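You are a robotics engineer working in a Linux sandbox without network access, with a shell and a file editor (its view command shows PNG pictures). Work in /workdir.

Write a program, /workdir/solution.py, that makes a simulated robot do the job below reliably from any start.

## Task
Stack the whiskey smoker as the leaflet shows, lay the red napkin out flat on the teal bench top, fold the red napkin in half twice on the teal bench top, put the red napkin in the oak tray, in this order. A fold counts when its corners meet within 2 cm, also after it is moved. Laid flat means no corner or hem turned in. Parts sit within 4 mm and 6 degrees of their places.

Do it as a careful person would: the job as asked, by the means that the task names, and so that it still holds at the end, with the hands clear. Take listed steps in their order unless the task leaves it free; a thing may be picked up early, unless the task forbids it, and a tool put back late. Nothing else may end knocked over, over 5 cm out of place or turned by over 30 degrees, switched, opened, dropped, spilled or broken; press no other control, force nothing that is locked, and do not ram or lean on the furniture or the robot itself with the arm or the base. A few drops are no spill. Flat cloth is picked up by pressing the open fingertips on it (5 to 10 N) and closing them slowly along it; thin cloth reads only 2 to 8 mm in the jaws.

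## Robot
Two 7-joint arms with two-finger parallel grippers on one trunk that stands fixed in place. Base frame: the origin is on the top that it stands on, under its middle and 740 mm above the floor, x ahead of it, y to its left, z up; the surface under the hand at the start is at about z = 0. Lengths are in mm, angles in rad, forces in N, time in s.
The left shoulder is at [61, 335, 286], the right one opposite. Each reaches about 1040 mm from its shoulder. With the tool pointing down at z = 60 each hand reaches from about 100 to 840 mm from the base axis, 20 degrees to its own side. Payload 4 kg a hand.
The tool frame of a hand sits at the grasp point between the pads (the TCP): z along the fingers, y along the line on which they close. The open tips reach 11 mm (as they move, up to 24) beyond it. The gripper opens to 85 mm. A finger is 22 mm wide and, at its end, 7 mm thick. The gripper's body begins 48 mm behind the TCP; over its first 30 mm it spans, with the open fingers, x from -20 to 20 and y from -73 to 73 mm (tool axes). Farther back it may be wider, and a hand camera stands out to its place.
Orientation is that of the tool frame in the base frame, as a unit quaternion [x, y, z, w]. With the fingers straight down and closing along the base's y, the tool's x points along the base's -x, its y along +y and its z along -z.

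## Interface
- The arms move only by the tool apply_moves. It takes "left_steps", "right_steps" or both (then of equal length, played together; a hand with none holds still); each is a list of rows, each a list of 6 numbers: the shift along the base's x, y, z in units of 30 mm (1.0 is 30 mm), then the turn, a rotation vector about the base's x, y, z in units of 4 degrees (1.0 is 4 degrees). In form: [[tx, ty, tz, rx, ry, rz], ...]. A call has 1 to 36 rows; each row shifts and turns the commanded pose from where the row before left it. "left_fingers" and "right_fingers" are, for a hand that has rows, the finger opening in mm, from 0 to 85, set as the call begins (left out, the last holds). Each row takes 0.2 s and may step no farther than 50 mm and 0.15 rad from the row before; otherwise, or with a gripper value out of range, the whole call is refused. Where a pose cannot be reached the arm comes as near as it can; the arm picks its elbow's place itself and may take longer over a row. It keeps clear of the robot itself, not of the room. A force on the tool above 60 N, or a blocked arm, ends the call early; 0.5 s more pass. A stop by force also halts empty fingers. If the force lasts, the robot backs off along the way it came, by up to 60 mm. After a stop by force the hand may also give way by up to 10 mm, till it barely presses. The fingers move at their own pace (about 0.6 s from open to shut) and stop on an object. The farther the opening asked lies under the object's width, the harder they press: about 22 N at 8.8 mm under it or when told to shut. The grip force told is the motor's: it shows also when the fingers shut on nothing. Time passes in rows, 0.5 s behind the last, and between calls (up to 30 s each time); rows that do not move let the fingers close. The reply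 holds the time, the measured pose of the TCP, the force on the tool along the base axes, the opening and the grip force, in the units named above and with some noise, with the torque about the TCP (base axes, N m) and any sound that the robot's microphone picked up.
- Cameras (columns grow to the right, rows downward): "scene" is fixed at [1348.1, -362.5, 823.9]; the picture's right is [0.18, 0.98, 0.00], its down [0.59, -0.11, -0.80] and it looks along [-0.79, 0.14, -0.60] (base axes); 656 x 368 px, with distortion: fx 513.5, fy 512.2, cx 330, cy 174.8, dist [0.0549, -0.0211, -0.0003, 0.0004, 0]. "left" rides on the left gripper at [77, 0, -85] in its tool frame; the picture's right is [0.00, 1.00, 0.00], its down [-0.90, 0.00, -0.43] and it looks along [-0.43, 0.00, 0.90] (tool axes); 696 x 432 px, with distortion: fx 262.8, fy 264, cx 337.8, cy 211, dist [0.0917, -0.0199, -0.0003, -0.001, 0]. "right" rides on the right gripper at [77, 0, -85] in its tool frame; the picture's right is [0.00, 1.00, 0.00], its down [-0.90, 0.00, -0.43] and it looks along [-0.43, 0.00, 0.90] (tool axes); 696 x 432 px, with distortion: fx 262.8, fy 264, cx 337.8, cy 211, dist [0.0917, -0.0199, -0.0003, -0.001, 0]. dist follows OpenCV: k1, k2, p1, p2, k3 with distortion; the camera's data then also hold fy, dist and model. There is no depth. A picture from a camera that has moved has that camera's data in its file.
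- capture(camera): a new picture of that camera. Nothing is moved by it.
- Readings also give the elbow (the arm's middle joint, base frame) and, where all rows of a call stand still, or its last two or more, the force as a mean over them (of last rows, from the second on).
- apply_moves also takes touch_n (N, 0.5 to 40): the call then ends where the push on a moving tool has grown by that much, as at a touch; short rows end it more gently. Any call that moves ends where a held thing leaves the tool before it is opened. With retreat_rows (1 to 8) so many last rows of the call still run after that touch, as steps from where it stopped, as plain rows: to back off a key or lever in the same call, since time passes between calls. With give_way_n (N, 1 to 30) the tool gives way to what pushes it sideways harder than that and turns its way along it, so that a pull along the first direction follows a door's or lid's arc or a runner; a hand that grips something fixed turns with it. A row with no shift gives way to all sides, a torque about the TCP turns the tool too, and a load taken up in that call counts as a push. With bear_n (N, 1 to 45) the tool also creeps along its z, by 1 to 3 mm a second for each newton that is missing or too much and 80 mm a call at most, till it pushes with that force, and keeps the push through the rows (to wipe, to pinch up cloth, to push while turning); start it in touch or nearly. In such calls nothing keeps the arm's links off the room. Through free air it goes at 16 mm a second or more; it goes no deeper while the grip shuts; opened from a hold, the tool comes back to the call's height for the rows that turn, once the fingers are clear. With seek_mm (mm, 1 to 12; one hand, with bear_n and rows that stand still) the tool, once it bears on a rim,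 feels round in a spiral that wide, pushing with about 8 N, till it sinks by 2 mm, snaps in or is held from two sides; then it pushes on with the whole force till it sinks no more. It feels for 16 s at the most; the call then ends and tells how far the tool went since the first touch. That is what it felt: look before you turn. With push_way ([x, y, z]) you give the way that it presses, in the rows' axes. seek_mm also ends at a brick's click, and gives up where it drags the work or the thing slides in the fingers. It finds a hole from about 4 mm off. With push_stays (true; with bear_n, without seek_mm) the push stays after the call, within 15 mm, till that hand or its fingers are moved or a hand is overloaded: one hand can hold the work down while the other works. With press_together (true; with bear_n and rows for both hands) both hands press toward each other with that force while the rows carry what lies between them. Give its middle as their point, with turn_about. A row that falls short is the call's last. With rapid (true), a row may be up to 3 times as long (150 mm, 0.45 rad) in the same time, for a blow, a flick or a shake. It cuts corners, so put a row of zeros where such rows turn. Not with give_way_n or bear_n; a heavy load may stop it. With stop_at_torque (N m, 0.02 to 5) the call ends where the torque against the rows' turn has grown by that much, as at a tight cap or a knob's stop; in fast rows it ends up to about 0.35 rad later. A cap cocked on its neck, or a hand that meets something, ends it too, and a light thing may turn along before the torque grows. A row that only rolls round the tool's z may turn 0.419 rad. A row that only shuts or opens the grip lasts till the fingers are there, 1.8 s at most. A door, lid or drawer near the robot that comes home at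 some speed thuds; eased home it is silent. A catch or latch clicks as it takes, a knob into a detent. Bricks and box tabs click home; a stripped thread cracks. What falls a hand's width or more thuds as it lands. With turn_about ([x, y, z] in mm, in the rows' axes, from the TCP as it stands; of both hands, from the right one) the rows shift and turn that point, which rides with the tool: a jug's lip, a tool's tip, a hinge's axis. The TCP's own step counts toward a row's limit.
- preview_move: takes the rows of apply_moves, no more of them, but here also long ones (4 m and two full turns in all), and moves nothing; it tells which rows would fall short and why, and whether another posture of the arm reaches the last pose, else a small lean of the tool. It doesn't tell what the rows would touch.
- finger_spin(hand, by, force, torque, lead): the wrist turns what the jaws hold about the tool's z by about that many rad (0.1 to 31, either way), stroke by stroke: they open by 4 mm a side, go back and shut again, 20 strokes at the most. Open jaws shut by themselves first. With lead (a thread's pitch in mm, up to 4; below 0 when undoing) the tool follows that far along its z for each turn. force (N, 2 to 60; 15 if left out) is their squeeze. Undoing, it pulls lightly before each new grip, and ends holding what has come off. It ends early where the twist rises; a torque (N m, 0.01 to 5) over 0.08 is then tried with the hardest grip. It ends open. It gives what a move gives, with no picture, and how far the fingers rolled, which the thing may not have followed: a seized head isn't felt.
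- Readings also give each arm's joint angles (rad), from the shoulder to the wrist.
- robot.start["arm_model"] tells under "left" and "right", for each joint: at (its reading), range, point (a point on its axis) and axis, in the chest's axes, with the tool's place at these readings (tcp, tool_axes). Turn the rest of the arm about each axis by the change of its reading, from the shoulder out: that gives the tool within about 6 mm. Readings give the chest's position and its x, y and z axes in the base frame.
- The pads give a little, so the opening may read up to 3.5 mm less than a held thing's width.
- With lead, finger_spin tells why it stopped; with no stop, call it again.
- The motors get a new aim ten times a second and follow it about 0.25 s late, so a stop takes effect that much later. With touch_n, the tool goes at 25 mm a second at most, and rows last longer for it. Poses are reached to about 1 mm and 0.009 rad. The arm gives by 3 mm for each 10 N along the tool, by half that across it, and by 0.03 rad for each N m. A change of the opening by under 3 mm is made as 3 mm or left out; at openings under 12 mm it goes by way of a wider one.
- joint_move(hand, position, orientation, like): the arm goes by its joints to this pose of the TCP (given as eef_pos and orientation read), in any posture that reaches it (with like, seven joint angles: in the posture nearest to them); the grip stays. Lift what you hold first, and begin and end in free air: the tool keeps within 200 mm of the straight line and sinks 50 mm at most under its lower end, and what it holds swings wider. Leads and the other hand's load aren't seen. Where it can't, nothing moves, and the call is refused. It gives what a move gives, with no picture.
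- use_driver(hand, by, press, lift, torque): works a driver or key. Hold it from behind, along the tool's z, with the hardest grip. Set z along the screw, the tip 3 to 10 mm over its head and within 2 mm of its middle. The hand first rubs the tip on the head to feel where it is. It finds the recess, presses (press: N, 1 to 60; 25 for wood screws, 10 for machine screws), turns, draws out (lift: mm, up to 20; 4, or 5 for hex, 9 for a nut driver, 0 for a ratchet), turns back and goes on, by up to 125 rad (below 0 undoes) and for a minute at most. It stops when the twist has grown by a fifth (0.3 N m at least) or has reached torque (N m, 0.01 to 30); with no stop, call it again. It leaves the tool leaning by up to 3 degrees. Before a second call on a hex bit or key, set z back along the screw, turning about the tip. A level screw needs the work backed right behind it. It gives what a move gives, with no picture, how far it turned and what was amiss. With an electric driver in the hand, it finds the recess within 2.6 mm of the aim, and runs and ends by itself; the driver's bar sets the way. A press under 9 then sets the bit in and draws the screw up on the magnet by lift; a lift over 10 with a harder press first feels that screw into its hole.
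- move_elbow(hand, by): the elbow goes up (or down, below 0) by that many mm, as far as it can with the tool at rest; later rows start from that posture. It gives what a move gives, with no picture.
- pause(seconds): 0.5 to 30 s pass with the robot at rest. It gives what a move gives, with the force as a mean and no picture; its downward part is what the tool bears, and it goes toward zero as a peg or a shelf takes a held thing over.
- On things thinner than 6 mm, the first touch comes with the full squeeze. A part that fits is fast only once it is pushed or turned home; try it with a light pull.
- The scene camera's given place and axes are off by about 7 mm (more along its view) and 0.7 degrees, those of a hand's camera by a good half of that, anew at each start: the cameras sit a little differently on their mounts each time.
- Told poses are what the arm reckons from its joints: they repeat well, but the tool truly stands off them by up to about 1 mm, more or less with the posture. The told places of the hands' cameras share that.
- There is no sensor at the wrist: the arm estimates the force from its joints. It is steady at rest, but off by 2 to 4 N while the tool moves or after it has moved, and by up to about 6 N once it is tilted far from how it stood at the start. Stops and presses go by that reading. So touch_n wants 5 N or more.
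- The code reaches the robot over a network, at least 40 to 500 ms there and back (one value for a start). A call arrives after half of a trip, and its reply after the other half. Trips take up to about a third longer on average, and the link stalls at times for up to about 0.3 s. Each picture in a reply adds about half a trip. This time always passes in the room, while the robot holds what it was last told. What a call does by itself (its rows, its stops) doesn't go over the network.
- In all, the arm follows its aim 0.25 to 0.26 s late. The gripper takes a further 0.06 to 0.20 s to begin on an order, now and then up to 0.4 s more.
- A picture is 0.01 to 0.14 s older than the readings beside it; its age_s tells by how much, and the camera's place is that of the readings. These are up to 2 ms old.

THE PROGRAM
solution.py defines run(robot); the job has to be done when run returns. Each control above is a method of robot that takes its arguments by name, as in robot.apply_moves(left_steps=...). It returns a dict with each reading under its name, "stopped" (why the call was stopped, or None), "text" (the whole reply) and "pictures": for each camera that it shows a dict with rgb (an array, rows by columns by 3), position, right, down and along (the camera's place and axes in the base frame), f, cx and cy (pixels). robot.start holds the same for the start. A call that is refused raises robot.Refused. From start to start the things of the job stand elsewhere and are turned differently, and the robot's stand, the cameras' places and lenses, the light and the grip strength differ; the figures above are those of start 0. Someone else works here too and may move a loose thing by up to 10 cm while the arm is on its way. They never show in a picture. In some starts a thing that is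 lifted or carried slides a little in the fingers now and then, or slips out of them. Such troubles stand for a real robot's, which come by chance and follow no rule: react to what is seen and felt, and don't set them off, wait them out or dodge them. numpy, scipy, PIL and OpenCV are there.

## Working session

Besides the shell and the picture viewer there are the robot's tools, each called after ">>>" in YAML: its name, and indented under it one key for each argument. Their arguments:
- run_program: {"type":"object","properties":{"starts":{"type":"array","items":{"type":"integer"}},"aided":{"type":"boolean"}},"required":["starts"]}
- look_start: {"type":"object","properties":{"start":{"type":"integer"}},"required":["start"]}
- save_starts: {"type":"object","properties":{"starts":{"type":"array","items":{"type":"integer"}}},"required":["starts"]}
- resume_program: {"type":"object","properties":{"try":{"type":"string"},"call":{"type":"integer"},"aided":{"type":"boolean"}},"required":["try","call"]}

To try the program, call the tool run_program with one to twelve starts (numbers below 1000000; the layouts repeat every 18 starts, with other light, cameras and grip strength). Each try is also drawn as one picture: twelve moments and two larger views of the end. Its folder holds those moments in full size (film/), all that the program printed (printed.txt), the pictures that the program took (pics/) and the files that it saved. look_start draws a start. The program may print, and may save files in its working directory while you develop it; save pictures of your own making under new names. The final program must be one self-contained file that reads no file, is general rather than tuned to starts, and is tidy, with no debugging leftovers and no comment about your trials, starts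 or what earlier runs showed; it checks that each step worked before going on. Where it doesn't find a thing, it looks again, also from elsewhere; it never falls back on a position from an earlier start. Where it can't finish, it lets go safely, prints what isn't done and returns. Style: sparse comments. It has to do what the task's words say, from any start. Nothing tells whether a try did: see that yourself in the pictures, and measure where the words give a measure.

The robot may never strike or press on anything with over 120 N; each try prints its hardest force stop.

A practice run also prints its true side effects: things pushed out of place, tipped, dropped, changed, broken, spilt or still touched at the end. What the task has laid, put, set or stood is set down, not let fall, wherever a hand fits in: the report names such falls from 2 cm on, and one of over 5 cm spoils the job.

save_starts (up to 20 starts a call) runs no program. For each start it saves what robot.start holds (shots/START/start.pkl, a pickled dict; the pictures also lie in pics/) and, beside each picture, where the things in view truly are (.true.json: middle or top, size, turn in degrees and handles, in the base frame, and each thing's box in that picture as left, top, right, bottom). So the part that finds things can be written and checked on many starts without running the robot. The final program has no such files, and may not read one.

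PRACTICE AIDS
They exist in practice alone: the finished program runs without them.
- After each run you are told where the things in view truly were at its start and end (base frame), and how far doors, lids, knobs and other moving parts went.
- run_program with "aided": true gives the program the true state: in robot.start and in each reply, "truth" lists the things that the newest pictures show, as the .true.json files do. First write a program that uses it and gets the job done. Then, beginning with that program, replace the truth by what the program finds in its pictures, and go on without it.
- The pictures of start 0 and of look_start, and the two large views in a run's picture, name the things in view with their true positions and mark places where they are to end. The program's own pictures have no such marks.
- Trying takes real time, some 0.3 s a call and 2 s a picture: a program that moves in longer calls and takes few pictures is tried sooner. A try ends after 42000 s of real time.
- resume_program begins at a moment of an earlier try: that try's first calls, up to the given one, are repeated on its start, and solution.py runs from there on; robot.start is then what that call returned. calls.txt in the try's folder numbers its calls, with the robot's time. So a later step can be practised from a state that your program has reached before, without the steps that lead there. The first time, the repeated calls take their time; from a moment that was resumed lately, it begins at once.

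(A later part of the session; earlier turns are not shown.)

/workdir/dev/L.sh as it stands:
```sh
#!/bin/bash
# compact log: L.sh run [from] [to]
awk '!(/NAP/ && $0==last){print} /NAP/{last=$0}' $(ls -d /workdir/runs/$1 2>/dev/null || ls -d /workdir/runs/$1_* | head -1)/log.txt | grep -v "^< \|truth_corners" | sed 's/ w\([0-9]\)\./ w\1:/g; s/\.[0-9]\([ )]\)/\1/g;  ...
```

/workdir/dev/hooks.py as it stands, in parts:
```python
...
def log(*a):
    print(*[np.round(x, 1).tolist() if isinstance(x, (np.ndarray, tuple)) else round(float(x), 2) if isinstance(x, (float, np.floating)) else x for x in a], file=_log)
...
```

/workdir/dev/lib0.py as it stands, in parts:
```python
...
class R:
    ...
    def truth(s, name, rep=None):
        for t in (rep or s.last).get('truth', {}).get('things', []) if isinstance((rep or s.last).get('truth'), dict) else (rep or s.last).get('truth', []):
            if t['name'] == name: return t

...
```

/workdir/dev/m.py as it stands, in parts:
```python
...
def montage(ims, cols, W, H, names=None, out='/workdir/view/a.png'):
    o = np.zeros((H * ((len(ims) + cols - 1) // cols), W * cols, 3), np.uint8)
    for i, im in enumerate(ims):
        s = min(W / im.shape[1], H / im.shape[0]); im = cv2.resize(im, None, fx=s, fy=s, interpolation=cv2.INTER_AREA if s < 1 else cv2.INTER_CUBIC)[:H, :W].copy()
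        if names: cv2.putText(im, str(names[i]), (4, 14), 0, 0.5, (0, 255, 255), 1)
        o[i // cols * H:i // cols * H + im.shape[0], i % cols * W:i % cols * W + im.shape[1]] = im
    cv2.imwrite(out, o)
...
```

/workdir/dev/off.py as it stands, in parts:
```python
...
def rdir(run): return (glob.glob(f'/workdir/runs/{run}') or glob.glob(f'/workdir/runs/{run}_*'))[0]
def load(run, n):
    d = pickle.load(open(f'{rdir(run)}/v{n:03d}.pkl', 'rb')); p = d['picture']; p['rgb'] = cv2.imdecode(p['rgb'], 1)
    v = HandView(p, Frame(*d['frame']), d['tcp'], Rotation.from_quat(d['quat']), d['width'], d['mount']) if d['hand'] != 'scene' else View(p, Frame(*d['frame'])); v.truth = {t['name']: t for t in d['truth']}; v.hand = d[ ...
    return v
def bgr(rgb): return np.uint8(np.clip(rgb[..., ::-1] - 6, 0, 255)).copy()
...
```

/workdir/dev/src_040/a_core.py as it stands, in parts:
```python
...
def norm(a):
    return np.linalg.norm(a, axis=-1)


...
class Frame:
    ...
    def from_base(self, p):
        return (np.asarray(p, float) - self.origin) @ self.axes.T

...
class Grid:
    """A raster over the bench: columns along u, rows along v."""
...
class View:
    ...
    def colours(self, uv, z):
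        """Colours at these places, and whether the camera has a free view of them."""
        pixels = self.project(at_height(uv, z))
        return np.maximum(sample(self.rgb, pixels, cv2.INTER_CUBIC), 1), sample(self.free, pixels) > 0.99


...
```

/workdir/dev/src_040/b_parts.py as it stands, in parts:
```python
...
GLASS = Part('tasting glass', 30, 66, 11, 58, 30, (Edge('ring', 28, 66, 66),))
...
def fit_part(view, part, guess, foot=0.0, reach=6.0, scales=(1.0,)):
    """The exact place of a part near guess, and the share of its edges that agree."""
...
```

View /workdir/start0/pics/000_scene.png

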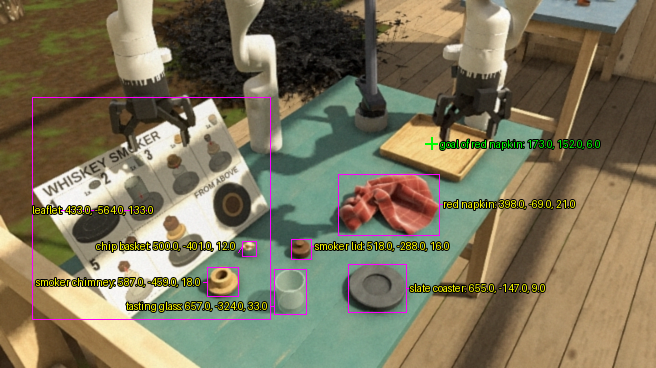

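```bash
cd /workdir; python3 dev/S.py 042; dev/L.sh 042_start24 | sed -n '/FLAT call/,$p' | head -70
```

```text
042s24 S152 | v25:31 v28:32 v31:98 smooth v32:98 [20 105 70 220] F1 v33:52(6,10) v34:51(6,10) v35:51(6,10) v36:51(6,10) =False@318 | v37:51 v40:51 v43:52 v46:53 v49:44 v52:72 FAILED dev time limit@554 end 554
042s25 S152 | v29:31 v32:31 v35:31 v38:71 v41:91 v44:99 smooth v45:100 [20 105 70 220] F1 v46:52(2,6) v47:51(1,5) v48:51(1,5) v49:51(1,5) =False@391 | v50:51 v53:50 v56:51 v59:52 v62:60 FAILED dev time limit@578 end 578
042s26 S130 | v25:31 v28:32 v31:30 v34:32 v37:30 v40:51 v41:51 v44:86 v47:99 [14 105 70 220] F1 v48:51(5,10) v49:51(5,10) v50:51(5,10) v51:51(5,10) =False@409 | v52:51 v55:28 v58:47 v59:47 v62:97 FAILED dev time limit@561 end 561
042s27 S129 | v25:31 v28:31 v31:44 v34:74 v37:89 v41:98 smooth v42:98 v45:96 v48:98 smooth v49:99 [14 105 70 220] F1 v50:53(9,18) v51:50(7,18) v52:50(7,18) v53:50(7,18)x =False@473 | v54:50 v57:50 v60:66 FAILED dev time limit@580 end 580
042s28 S137 | v25:31 v28:31 v31:63 v34:86 v37:89 v40:89 v43:98 smooth v44:99 [20 105 70 180] F1 xfirs =False@389 | v45:95 v48:99 smooth v49:99 v54:98 smooth smooth v55:98 [27 105 70 220] F1 v56:52(5,11) v57:50(3,13) v58:50(3,13) v59:50(3,13) =False@580 | FAILED dev time limit@580 end 580
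042s29 S131 | v25:31 v28:32 v31:97 v34:98 smooth v35:98 [27 105 70 220] F1 v36:50(6,10) v37:50(4,8) v38:50(4,7) v39:50(4,8) =False@311 | v40:50 v43:51 !slip#230 v46:30 v49:47 v52:61 v57:86 v60:98 smooth v61:99 FAILED dev time limit@588 end 588
042s30 S143 | v25:31 v28:31 xtake v31:32 v34:30 v37:97 smooth smooth v38:98 !slip#186 v41:96 v42:96 v45:98 [14 105 70 220] F1 v46:51(3,3) v47:50(3,4) v48:50(3,4) v49:50(3,4) =False@433 | v50:50 v53:51 v56:50 v59:50 FAILED dev time limit@587 end 587
042s31 S154 | v25:31 v28:31 xtake v31:31 v34:88 v37:98 smooth v38:98 [20 105 70 180] F1 v39:50(8,18) v40:50(7,20) v41:50(7,20) v42:50(7,20) =False@383 | v43:50 v44:50 !slip#227 v47:50 v48:50 trail v50:33 v53:64 v56:57 FAILED dev time limit@595 end 595
042s32 S133 | v27:31 v30:32 v34:72 v37:96 v40:98 smooth v41:100 [27 105 70 220] F1 v42:52(3,6) v43:50(3,5) v44:50(3,5) v45:50(3,5) =False@355 | v46:50 v49:50 v52:52 v56:59 v59:61 v62:51 FAILED dev time limit@582 end 582
042s33 !slip#35 Traceback (most recent call la@76 end 76
042s34 S132 | v25:31 v28:32 v31:97 v34:98 smooth v35:98 [14 105 70 220] F1 v36:52(1,6) v37:51(1,7) v38:51(1,6) v39:51(1,6) =False@307 | v40:51 v43:52 v46:51 v49:51 v52:47 v55:78 v58:99 smooth v59:99 [20 102 55 220] F1 v60:50(5,9) v61:50(5,10) v62:50(5,10) =False@586 | FAILED dev time limit@586 end 586
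042s35 !slip#35 Traceback (most recent call la@77 end 77
FLAT call 141
VARIANT 7 20 {'heading': 105 'roll': 70} 220
> first_fold
 #142 t256 l(121 -55 59 h96) w44 g0 Fz0 r(-181 -16 59 h276) w45 g0 Fz0  
 #143 t257 l(121 -55 25 h97) w44 g0 Fz1  
 #144 t258 l(121 -55 23 h97) w45 g0 Fz5 B 
 #145 t259 r(-182 -17 25 h276) w45 g0 Fz1  
 #146 t260 r(-182 -17 23 h276) w45 g0 Fz6 B 
 #147 t262 l(120 -55 25 h97) w2:3 g12 Fz2 r(-181 -16 25 h276) w3:2 g2 Fz5  
 #148 t263 l(121 -55 25 h97) w2:0 g27 Fz-0 r(-181 -17 26 h276) w2:0 g27 Fz2  
 #149 t270 l(148 35 34 h90) w2:0 g27 Fz0 r(-158 34 33 h270) w2:0 g27 Fz0  
 #150 t272 l(147 34 25 h90) w2:0 g26 Fz4 r(-158 35 26 h270) w2:0 g27 Fz6  
 #151 t273 l(146 19 25 h90) w32 g1 Fz4 r(-157 20 25 h270) w32 g1 Fz4  
 #152 t275 l(148 18 61 h90) w32 g0 Fz-0 r(-158 18 60 h270) w32 g0 Fz0  
 #153 t278 l(148 26 34 h90) w0:0 g21 Fz-2 r(-158 25 34 h270) w0:0 g21 Fz-2  
 #154 t279 l(147 26 110 h90) w0:0 g21 Fz-1 r(-158 25 110 h270) w0:0 g21 Fz-1  
> bring_to_edge 332 0.5
 #155 t284 l(0 104 239 h180) w85 g0 Fz-0 r(-230 -60 329 h135) w0:0 g22 Fz0  
 l33  cloth v033 area 0.50 whole 1 (160 18 f0) (162 181 f1) (-170 186 f0) (-169 21 f0)
  NAP [[-172 186 1] [159 187 6] [164 179 1] [-166 183 1]] open 0.52 top 8.0
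box [332 168 15] [([161.0 17.0] 3) ([165.0 181.0] 5) ([-172.0 184.0] 2) ([-170.0 20.0] 3)]
 #157 t286 l(-4 -11 37 h180) w85 g0 Fz-0  
 #158 t288 l(-5 -12 11 h180) w85 g0 Fz2  
 #159 t290 l(-4 22 50 h180) w85 g0 Fz1  
 #160 t293 l(0 104 239 h180) w85 g0 Fz-1 r(-230 -59 330 h135) w0:0 g20 Fz0  
 l34  cloth v034 area 0.50 whole 1 (160 17 f0) (161 181 f1) (-170 185 f0) (-168 20 f0)
  NAP [[-172 186 1] [159 187 6] [164 179 1] [-166 183 1]] open 0.51 top 8.0
box [332 168 15] [([160.0 17.0] 2) ([165.0 181.0] 5) ([-172.0 184.0] 2) ([-169.0 18.0] 3)]
 #162 t296 l(-4 -12 37 h180) w85 g0 Fz-1  
 #163 t298 l(-3 -12 10 h180) w85 g1 Fz2  
 #164 t300 l(-4 22 50 h180) w85 g0 Fz0  
 #165 t303 l(-0 104 240 h180) w85 g0 Fz-0 r(-230 -59 330 h135) w0:0 g21 Fz0  
 l35  cloth v035 area 0.50 whole 1 (161 18 f0) (162 181 f1) (-170 186 f0) (-168 20 f0)
box [332 168 15] [([161.0 17.0] 2) ([165.0 182.0] 5) ([-171.0 184.0] 2) ([-168.0 20.0] 3)]
 #167 t305 l(-4 -11 35 h180) w85 g0 Fz-1  
 #168 t307 l(-3 -11 11 h180) w85 g0 Fz2  
 #169 t309 l(-4 22 50 h180) w85 g0 Fz-2  
 #170 t312 l(-0 104 240 h180) w85 g0 Fz0 r(-230 -60 329 h135) w0:0 g21 Fz0  
 l36  cloth v036 area 0.50 whole 1 (160 18 f0) (162 182 f1) (-170 186 f0) (-169 20 f0)
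box [332 168 15] [([160.0 17.0] 2) ([165.0 181.0] 5) ([-171.0 184.0] 2) ([-169.0 20.0] 3)]
 #172 t314 l(-4 -11 35 h180) w85 g0 Fz-0  
 #173 t316 l(-4 -11 10 h180) w85 g0 Fz-0  
 #174 t318 l(-4 21 50 h180) w85 g0 Fz0  
RUN False
> lay_flat
> overview
 #175 t322 l(265 70 300 h90) w85 g0 Fz2 r(-0 -60 431 h180 p10) w84 g0 Fz0  
 #176 t323 l(265 70 300 h90) w85 g0 Fz1  
   J [[0.6 -0.1 0.0 2.0 -0.0 1.3 0.2]] was [0.6 -0.1 0.0 2.0 -0.0 1.3 0.2]
 #177 t324 r(-0 -60 430 h180 p10) w84 g0 Fz0  
   J [[-0.2 0.2 -1.0 1.4 0.1 1.5 0.1]] was [-0.2 0.2 -1.0 1.4 0.1 1.5 0.1]
 r37  cloth v037 area 0.51 whole 1 (163 18 f0) (164 182 f1) (-169 187 f1) (-168 21 f0)
box [332 332 13] None
> take
 #179 t328 l(157 23 94 h46) w45 g0 Fz-0 r(-162 26 94 h134) w44 g0 Fz-0  
> pinch left 45.89
 l38  cloth v038 area 0.11 whole 0 (162 18 f1)
 #181 t330 l(157 23 25 h45) w45 g0 Fz1  
 #182 t331 l(156 23 23 h45) w45 g0 Fz4 B 
 #183 t333 l(141 39 25 h45) w4:0 g0 Fz2  
 #184 t334 l(141 38 26 h45) w2:0 g27 Fz0  
> pinch right 134.48
 r39  cloth v039 area 0.12 whole 0 (-170 20 f0)
  NAP [[-168 188 1] [162 181 6] [166 174 1] [-162 183 1]] open 0.51 top 12.0
 #186 t336 r(-164 25 26 h136) w44 g0 Fz-0  
 #187 t337 r(-164 26 23 h136) w45 g1 Fz7 B 
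 #188 t339 r(-150 41 26 h136) w4:4 g2 Fz6  
 #189 t340 r(-150 41 26 h136) w2:0 g27 Fz4  
> spread True
 #190 t342 l(145 59 389 h90) w2:0 g27 Fz-1 r(-141 58 388 h90) w1:6 g26 Fz-2  
```

```bash
cd /workdir/dev; python3 - <<'E'
from off import *
import re
ims=[];names=[]
for s in range(24,36):
    run='042_start%d'%s
    for line in open(rdir(run)+'/log.txt'):
        m=re.match(r'\s*look (\w+) v(\d+) inspect',line)
        if m:
            v=load(run,int(m[2])); ims.append(bgr(v.rgb*1.1)[30:330,100:600]); names.append('%d %s'%(s,m[2])); break
montage(ims,3,500,300,names); print(len(ims))
E
```

```text
10
```

View /workdir/view/a.png

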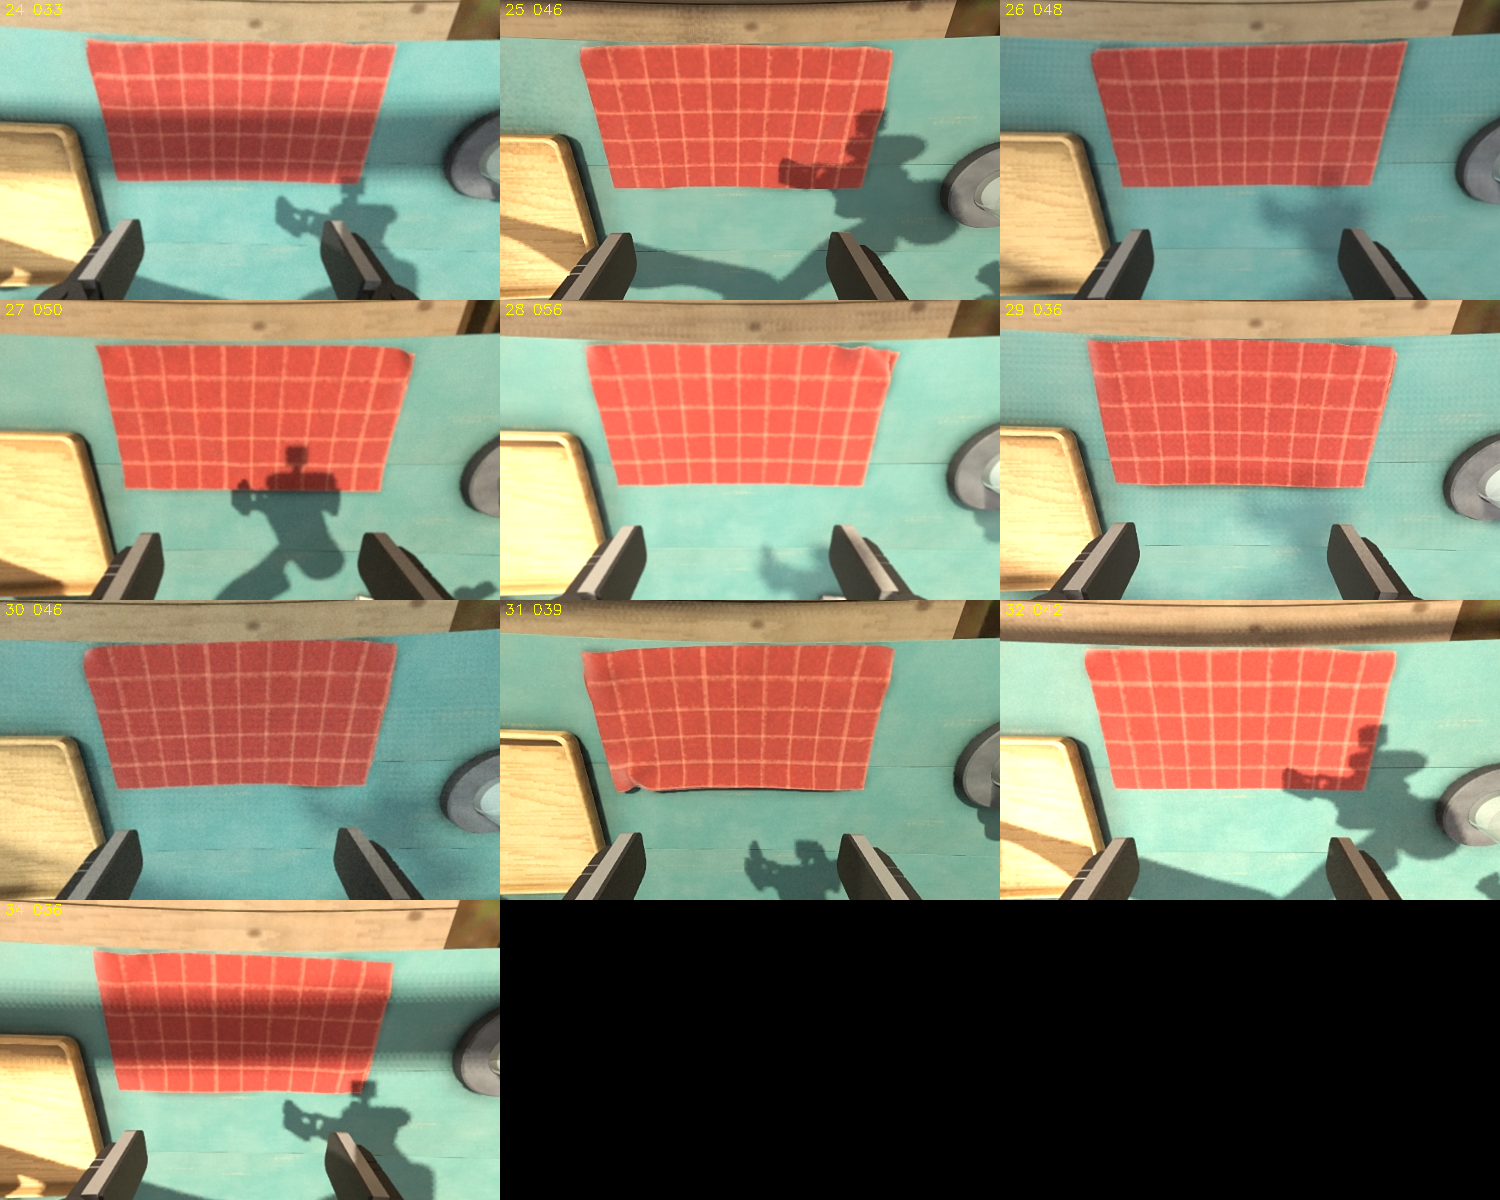

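```bash
cd /workdir; for d in runs/*/; do f=$d/log.txt; [ -f $f ] || continue; awk -v d=$(basename $d) '/^> add/{w=$3" "$4} /^> (spread|trail|first_fold|second_fold|stow)/{w=$2} /left the/{print d, w, $1, $2, $3,$4,$5, $11,$12,$13}' $f; done | cut -c1-130; dev/L.sh 042_start33 | sed -n '/> add/,$p' | head -40
```

```text
026_start37  #23 t191 l(114.3 115.8 59.1 r(-161.2 120.7 59.1
032_start37  #30 t196 l(118.5 139.3 44.7 Fz-0 r(-143.5 124.2
036_start101 spread #250 t500 l(36.5 -168.3 162.7 Fz0 in row
036_start102 spread #217 t356 r(-109.6 51.4 92.3 Fz-3 in row
036_start102 spread #236 t391 l(22.5 43.0 26.0 Fz0 in row
036_start105 spread #269 t445 l(151.0 -150.4 32.6 Fz-0 r(-150.3 -151.2
037_start103 spread #250 t453 l(171.2 108.6 65.7 Fz0 r(-116.6 125.5
037_start104 spread #180 t270 l(70.5 -100.1 36.3 Fz2 r(-237.2 -59.7
037_start104 spread #380 t591 l(176.2 60.1 389.7 Fz1 r(-178.1 60.9
037_start107 spread #121 t187 l(148.1 125.9 27.2 Fz-0 in row
037_start107 spread #257 t399 l(120.0 129.8 27.0 Fz-0 in row
037_start107 spread #265 t414 l(125.2 -149.1 34.1 Fz1 r(-155.4 -149.0
037_start107 spread #285 t441 l(163.6 137.1 131.8 Fz-1 r(-116.5 159.0
037_start107 spread #306 t473 l(158.3 59.9 389.2 Fz0 r(-201.0 -11.1
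037_start108 spread #211 t340 r(-167.9 -157.9 78.3 Fz1 in row
037_start110 spread #301 t522 l(129.1 -157.3 33.1 Fz2 r(-158.1 -156.7
037_start112 spread #127 t245 l(129.5 -29.8 59.6 Fz1 r(-160.5 -29.3
040_start0 tasting glass #41 t69 r(-281.6 -6.6 99.5 Fz0 in row
040_start5 smoker chimney #55 t86 r(-367.9 -26.5 133.1 Fz1 in row
040_start5 smoker chimney #66 t99 r(-399.7 -41.4 132.6 Fz-1 in row
040_start5 spread #153 t229 l(155.3 60.3 389.5 Fz0 r(-154.7 59.8
040_start6 spread #144 t276 l(122.3 -66.6 57.7 Fz2 r(-152.1 -67.8
040_start7 spread #218 t368 l(129.1 112.5 26.0 Fz1 in row
040_start9 spread #176 t313 l(140.3 61.4 34.2 Fz0 r(-172.0 60.3
042_start29 spread #230 t369 l(141.5 31.0 308.6 Fz-0 r(-145.0 35.0
042_start30 spread #186 t320 l(133.4 -129.9 54.2 Fz-0 r(-164.2 -130.5
042_start31 spread #227 t418 l(129.6 33.3 62.8 Fz-0 r(-159.7 32.6
042_start33   #35 t63 r(-276.5 71.3 104.7 Fz2 in row
042_start35   #35 t64 r(-195.4 88.5 105.0 Fz-1 in row
 l11> add
> measure_top 15.78
 #27 t52 r(-277 71 92 h148 p16) w85 g0 Fz2  
 r12> pick
 #29 t54 r(-429 73 130 h138 p16) w80 g0 Fz2  
 r13 #31 t56 r(-427 70 98 h137 p16) w80 g0 Fz-0  
 #32 t58 r(-426 70 51 h137 p16) w80 g0 Fz1 {'touch_n': 9} 
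 #33 t60 r(-427 70 52 h138 p16) w80 g0 Fz1  
 #34 t61 r(-426 70 52 h138 p16) w58 g24 Fz1  
 #35 t63 r(-276 71 104 h148 p16) w46 g0 Fz2  in row 7 (right hand): the held thing left the tool; the comma
> search
 #36 t66 r(-324 -41 300 h137 p8) w85 g0 Fz-1  
 r14 #38 t70 r(-323 -41 379 h47 p8) w85 g0 Fz1  
 r15 #40 t76 r(-323 -40 379 h227 p8) w85 g0 Fz0  
 r16Traceback (most recent call last):
  File "solution.py" line 1532 in run
    _run(Counting(robot))
    ~~~~^^^^^^^^^^^^^^^^^
  File "solution.py" line 1442 in run
    Stacker(arms bench).run(); save_setup(arms bench); log('STACKED call' _count[0])
    ~~~~~~~~~~~~~~~~~~~~~~~~^^
  File "solution.py" line 836 in run
    self.add(part)
    ~~~~~~~~^^^^^^
  File "solution.py" line 1517 in g
    r = f(s *a **k)
  File "solution.py" line 831 in add
    self.search(part)
    ~~~~~~~~~~~^^^^^^
  File "solution.py" line 1517 in g
    r = f(s *a **k)
  File "solution.py" line 707 in search
    raise Failed(f'the {part.name} was not found')
<run_path>.Failed: the tasting glass was not found
```

```bash
cd /workdir; for r in 040_start0 040_start5 042_start33 042_start35; do echo == $r; dev/L.sh $r | grep -B3 -A8 "left the" | head -42 | cut -c1-170; grep -i -m3 "left the" runs/$r/calls.txt | cut -c1-300; done; ls runs/042_start33 | head -50 | tr '\n' ' '; head -5 runs/042_start33/calls.txt
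```

```text
== 040_start0
 #38 t65 r(-308 -67 49 h136) w80 g0 Fz1 {'touch_n': 9} 
 #39 t66 r(-308 -67 49 h136) w80 g0 Fz0  
 #40 t67 r(-308 -67 49 h136) w58 g21 Fz-0  
 #41 t69 r(-281 -6 99 h142) w45 g0 Fz0  in row 4 (right hand): the held thing left the tool; the comma
> search tasting glass
 #42 t71 r(-308 -68 299 h136 p8) w85 g0 Fz-1  
 r17 #44 t74 r(-307 -66 380 h47 p8) w85 g0 Fz0  
 r18> measure_top 0.0
 #46 t78 r(-232 100 93 h152) w85 g0 Fz-0  
 r19> pick tasting glass
 #48 t81 r(-308 -75 131 h136) w80 g0 Fz0  
 r20 #50 t82 r(-308 -72 97 h136) w80 g0 Fz2  
== 040_start5
 #52 t82 r(-415 12 39 h135 p5) w64 g0 Fz1 {'touch_n': 9} 
 #53 t83 r(-414 13 41 h135 p5) w64 g0 Fz2  
 #54 t84 r(-414 13 41 h135 p6) w41 g36 Fz1  
 #55 t86 r(-367 -26 133 h136 p6) w30 g0 Fz1  in row 5 (right hand): the held thing left the tool; the comma
> search smoker chimney
 #56 t88 r(-344 -57 299 h135 p8) w84 g0 Fz-1  
 r18> measure_top 3.05
 #58 t90 r(-322 -66 151 h136 p3) w84 g0 Fz2  
 r19> pick smoker chimney
 #60 t92 r(-438 -30 101 h131 p3) w64 g0 Fz1  
 r20 #62 t93 r(-438 -30 68 h131 p3) w64 g0 Fz2  
 #63 t95 r(-436 -29 41 h131 p3) w64 g0 Fz1 {'touch_n': 9} 
 #64 t96 r(-438 -29 41 h131 p3) w64 g0 Fz-0  
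 #65 t97 r(-438 -29 41 h131 p3) w41 g37 Fz-0  
 #66 t99 r(-399 -41 132 h133 p3) w30 g0 Fz-1  in row 5 (right hand): the held thing left the tool; the comma
> search smoker chimney
 #67 t100 r(-372 -86 300 h131 p8) w85 g0 Fz1  
 r21> measure_top 3.11
 #69 t102 r(-322 -66 151 h136 p3) w85 g0 Fz0  
 r22> pick smoker chimney
 #71 t105 r(-417 -6 101 h134 p3) w64 g0 Fz0  
 r23 #73 t106 r(-417 -6 68 h134 p3) w64 g0 Fz1  
 #74 t108 r(-416 -7 40 h134 p3) w64 g0 Fz2 {'touch_n': 9} 
--
 #151 t224 r(-146 -149 27 h5) w1:2 g37 Fz1  
> spread False
 #152 t228 l(130 60 389 h90) w0:8 g37 Fz-1 r(-129 58 390 h90) w1:2 g36 Fz-0  
 #153 t229 l(155 60 389 h90) w0:0 g30 Fz0 r(-154 59 390 h90) w1:2 g37 Fz2 {'touch_n': 6} in row 6 (left hand): the held thing left the tool; the comman
> lay_down
 #154 t233 l(264 70 300 h90) w0:0 g30 Fz0 r(-59 -100 44 h90) w1:2 g37 Fz0  
> release
 #155 t234 r(-59 -100 44 h90) w32 g0 Fz0  
 #156 t236 r(-59 -100 110 h90) w32 g0 Fz-1  
> overview
 #157 t239 l(265 69 300 h90) w85 g0 Fz2 r(-0 -60 430 h180 p10) w85 g0 Fz1  
 #158 t240 l(265 69 300 h90) w85 g0 Fz1  
== 042_start33
 #32 t58 r(-426 70 51 h137 p16) w80 g0 Fz1 {'touch_n': 9} 
 #33 t60 r(-427 70 52 h138 p16) w80 g0 Fz1  
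 #34 t61 r(-426 70 52 h138 p16) w58 g24 Fz1  
 #35 t63 r(-276 71 104 h148 p16) w46 g0 Fz2  in row 7 (right hand): the held thing left the tool; the comma
> search
 #36 t66 r(-324 -41 300 h137 p8) w85 g0 Fz-1  
 r14 #38 t70 r(-323 -41 379 h47 p8) w85 g0 Fz1  
 r15 #40 t76 r(-323 -40 379 h227 p8) w85 g0 Fz0  
 r16Traceback (most recent call last):
  File "solution.py" line 1532 in run
    _run(Counting(robot))
    ~~~~^^^^^^^^^^^^^^^^^
== 042_start35
 #32 t59 r(-346 96 49 h144 p9) w80 g0 Fz-0 {'touch_n': 9} 
 #33 t60 r(-347 96 51 h144 p9) w80 g0 Fz-2  
 #34 t62 r(-346 96 51 h144 p9) w58 g21 Fz-1  
 #35 t64 r(-195 88 105 h155 p10) w46 g0 Fz-1  in row 7 (right hand): the held thing left the tool; the comma
> search
 #36 t66 r(-277 -1 299 h144 p8) w85 g0 Fz-2  
 r14 #38 t70 r(-275 1 380 h54 p7) w85 g0 Fz-1  
 r15 #40 t77 r(-277 -0 380 h234 p8) w85 g0 Fz-2  
 r16Traceback (most recent call last):
  File "solution.py" line 1532 in run
    _run(Counting(robot))
    ~~~~^^^^^^^^^^^^^^^^^
calls.txt film film.png log.txt pics printed.txt solution.py v001.pkl v002.pkl v003.pkl v004.pkl v005.pkl v006.pkl v007.pkl v008.pkl v009.pkl v010.pkl v011.pkl v012.pkl v013.pkl v014.pkl v015.pkl v016.pkl 1 1.3 s apply_moves
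2 5.0 s joint_move
3 8.2 s joint_move
4 9.1 s apply_moves
5 9.3 s capture
```

```bash
cd /workdir/dev; python3 - <<'E'
from off import *
ims=[];names=[]
for run,ns in (('042_start33',(14,15,16)),('042_start35',(14,15,16))):
    for n in ns:
        v=load(run,n); c=v.frame.from_base(v.truth['slate coaster']['middle'])[:2]
        g=Grid(c-130,c+130,0.6); ims.append(bgr(v.colours(g.uv,40)[0])); names.append(run[-2:]+' %d'%n)
        tg=v.frame.from_base(v.truth['tasting glass']['middle'])
        t=time.time(); res=[]
        guesses=Grid(c-84,c+85,14.).uv.reshape(-1,2); guesses=guesses[norm(guesses-c)<90]
        for foot in (0,11,18):
            r=[fit_part(v,GLASS,p,foot,reach=9) for p in guesses]
            r.sort(key=lambda x:-x[1]); far=[x for x in r if norm(x[0]-r[0][0])>10][0]
            res.append((foot,np.round(r[0][0]-tg[:2],1).tolist(),round(r[0][1],2),round(far[1],2)))
        print(run,n,np.round(tg-np.r_[c,0]),res,round(time.time()-t,1))
montage(ims,3,400,400,names)
print(v.truth['tasting glass'])
E
```

```text
Traceback (most recent call last):
  File "<stdin>", line 5, in <module>
KeyError: 'middle'
```

View /workdir/view/a.png

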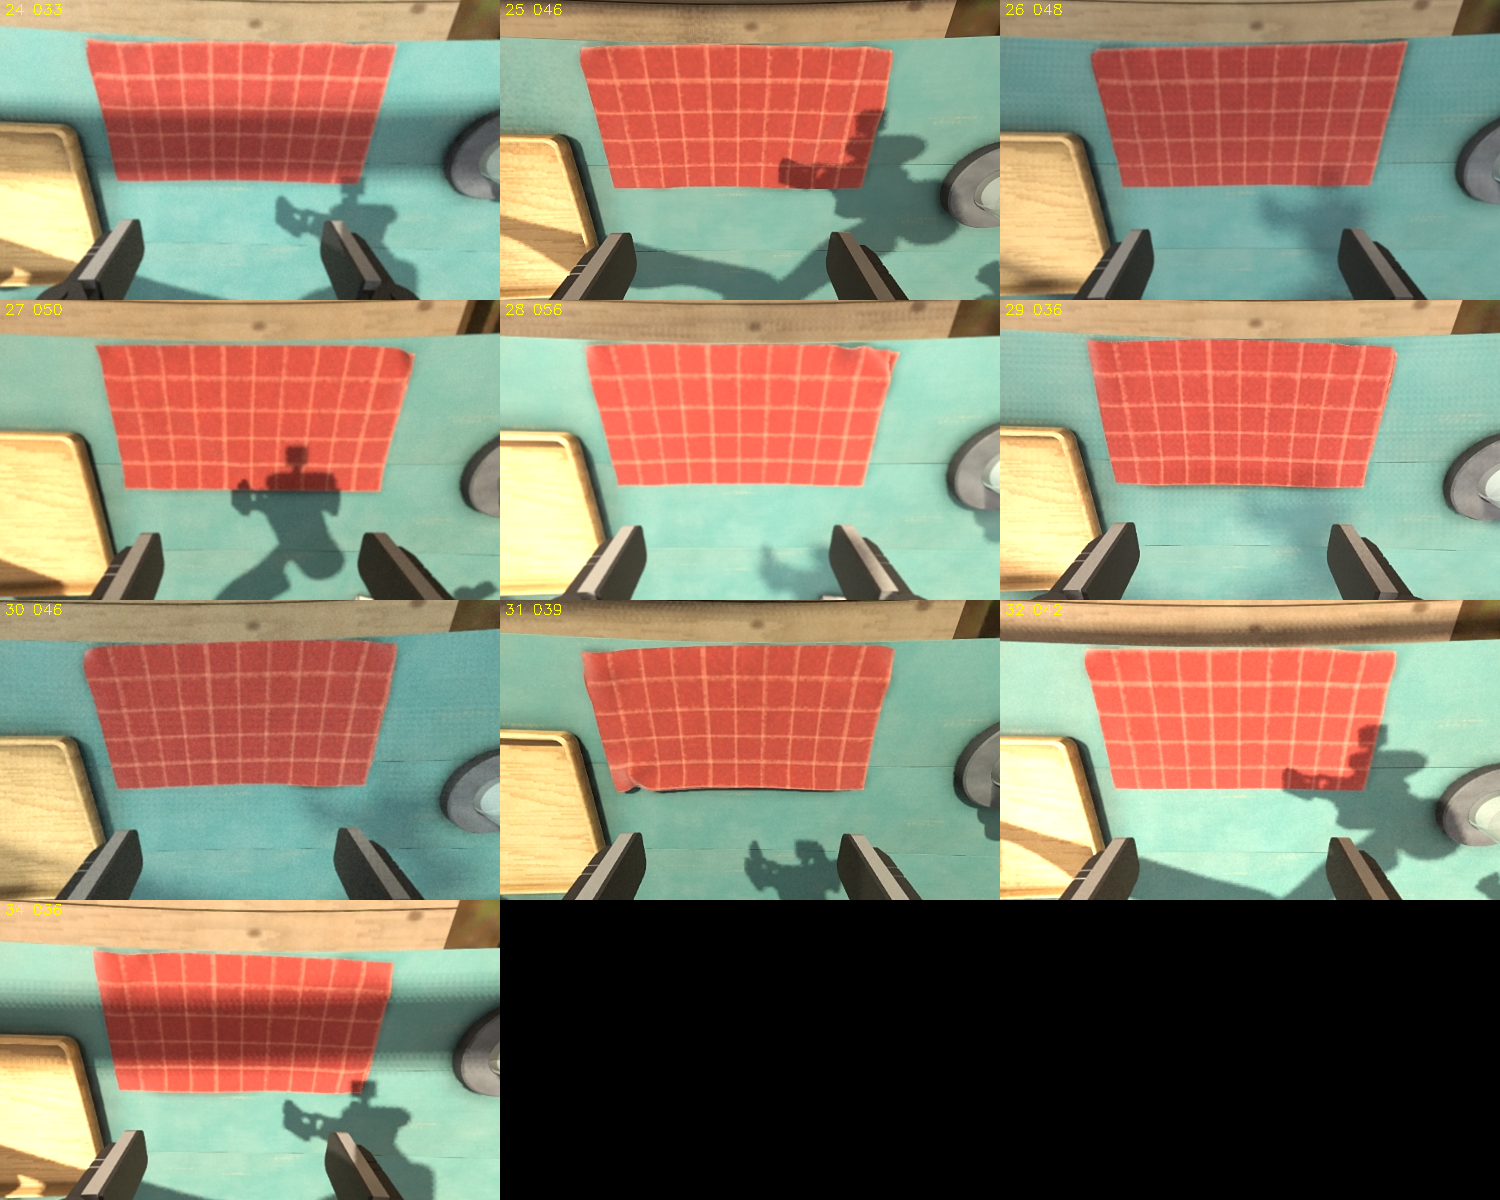

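```bash
cd /workdir/dev; python3 - <<'E'
from off import *
v=load('042_start33',14); print(v.truth['tasting glass']); print(v.truth['red napkin'])
key=[k for k in v.truth['tasting glass'] if k in('position','pos','centre','center','middle_mm','at')]
print(key)
E
```

```text
{'name': 'tasting glass', 'centre': [697.0, -195.0, 51.0], 'size': [59.0, 59.0, 66.0], 'yaw': 152.0, 'tilt': 0, 'foot_top_z': [18.0, 84.0]}
{'name': 'red napkin', 'centre': [398.0, -69.0, 21.0], 'corners': [[381.0, -166.0, 5.0], [474.0, -159.0, 1.0], [453.0, 55.0, 24.0], [321.0, 53.0, 1.0]], 'top_z': 62.0, 'own_corners': [[453.0, -134.0, 1.0], [340.0, -124.0, 1.0], [337.0, 47.0, 1.0], [497.0, -27.0, 1.0]], 'lies_open': 0.31}
['centre']
```

```bash
cd /workdir/dev; python3 - <<'E'
from off import *
ims=[];names=[]
for run,ns in (('042_start33',(14,15,16)),('042_start35',(14,15,16))):
    for n in ns:
        v=load(run,n); c=v.frame.from_base(v.truth['slate coaster']['centre'])[:2]
        g=Grid(c-130,c+130,0.6); ims.append(bgr(v.colours(g.uv,40)[0])); names.append(run[-2:]+' %d'%n)
        tg=v.frame.from_base(v.truth['tasting glass']['centre'])
        t=time.time(); res=[]
        guesses=Grid(c-84,c+85,14.).uv.reshape(-1,2); guesses=guesses[norm(guesses-c)<90]
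        for foot in (0,11,18):
            r=[fit_part(v,GLASS,p,foot,reach=9) for p in guesses]
            r.sort(key=lambda x:-x[1]); far=[x for x in r if norm(x[0]-r[0][0])>10][0]
            res.append((foot,np.round(r[0][0]-tg[:2],1).tolist(),round(float(r[0][1]),2),round(float(far[1]),2)))
        print(run,n,np.round(tg-np.r_[c,0]),res,round(time.time()-t,1))
montage(ims,3,400,400,names)
E
```

```text
042_start33 14 [-20.  21.  51.] [(0, [28.4, -34.7], 0.57, 0.56), (11, [3.0, 3.3], 1.0, 0.58), (18, [1.3, 1.2], 1.0, 0.57)] 4.9
042_start33 15 [-20.  21.  51.] [(0, [11.0, -38.4], 0.57, 0.54), (11, [2.0, 4.9], 1.0, 0.6), (18, [0.7, 1.7], 1.0, 0.49)] 4.4
042_start33 16 [-20.  21.  51.] [(0, [21.5, -29.5], 0.57, 0.51), (11, [1.1, 2.0], 1.0, 0.53), (18, [1.4, 0.4], 1.0, 0.5)] 5.1
042_start35 14 [-23.  20.  51.] [(0, [7.1, -25.6], 0.64, 0.56), (11, [3.2, -0.6], 1.0, 0.58), (18, [1.1, -1.9], 1.0, 0.5)] 4.7
042_start35 15 [-23.  20.  51.] [(0, [6.6, 6.0], 0.68, 0.58), (11, [3.6, 2.0], 1.0, 0.61), (18, [1.5, -0.6], 1.0, 0.56)] 4.6
042_start35 16 [-23.  20.  51.] [(0, [0.6, 2.5], 0.6, 0.57), (11, [0.5, 0.2], 1.0, 0.61), (18, [0.3, -1.1], 1.0, 0.53)] 4.9
```

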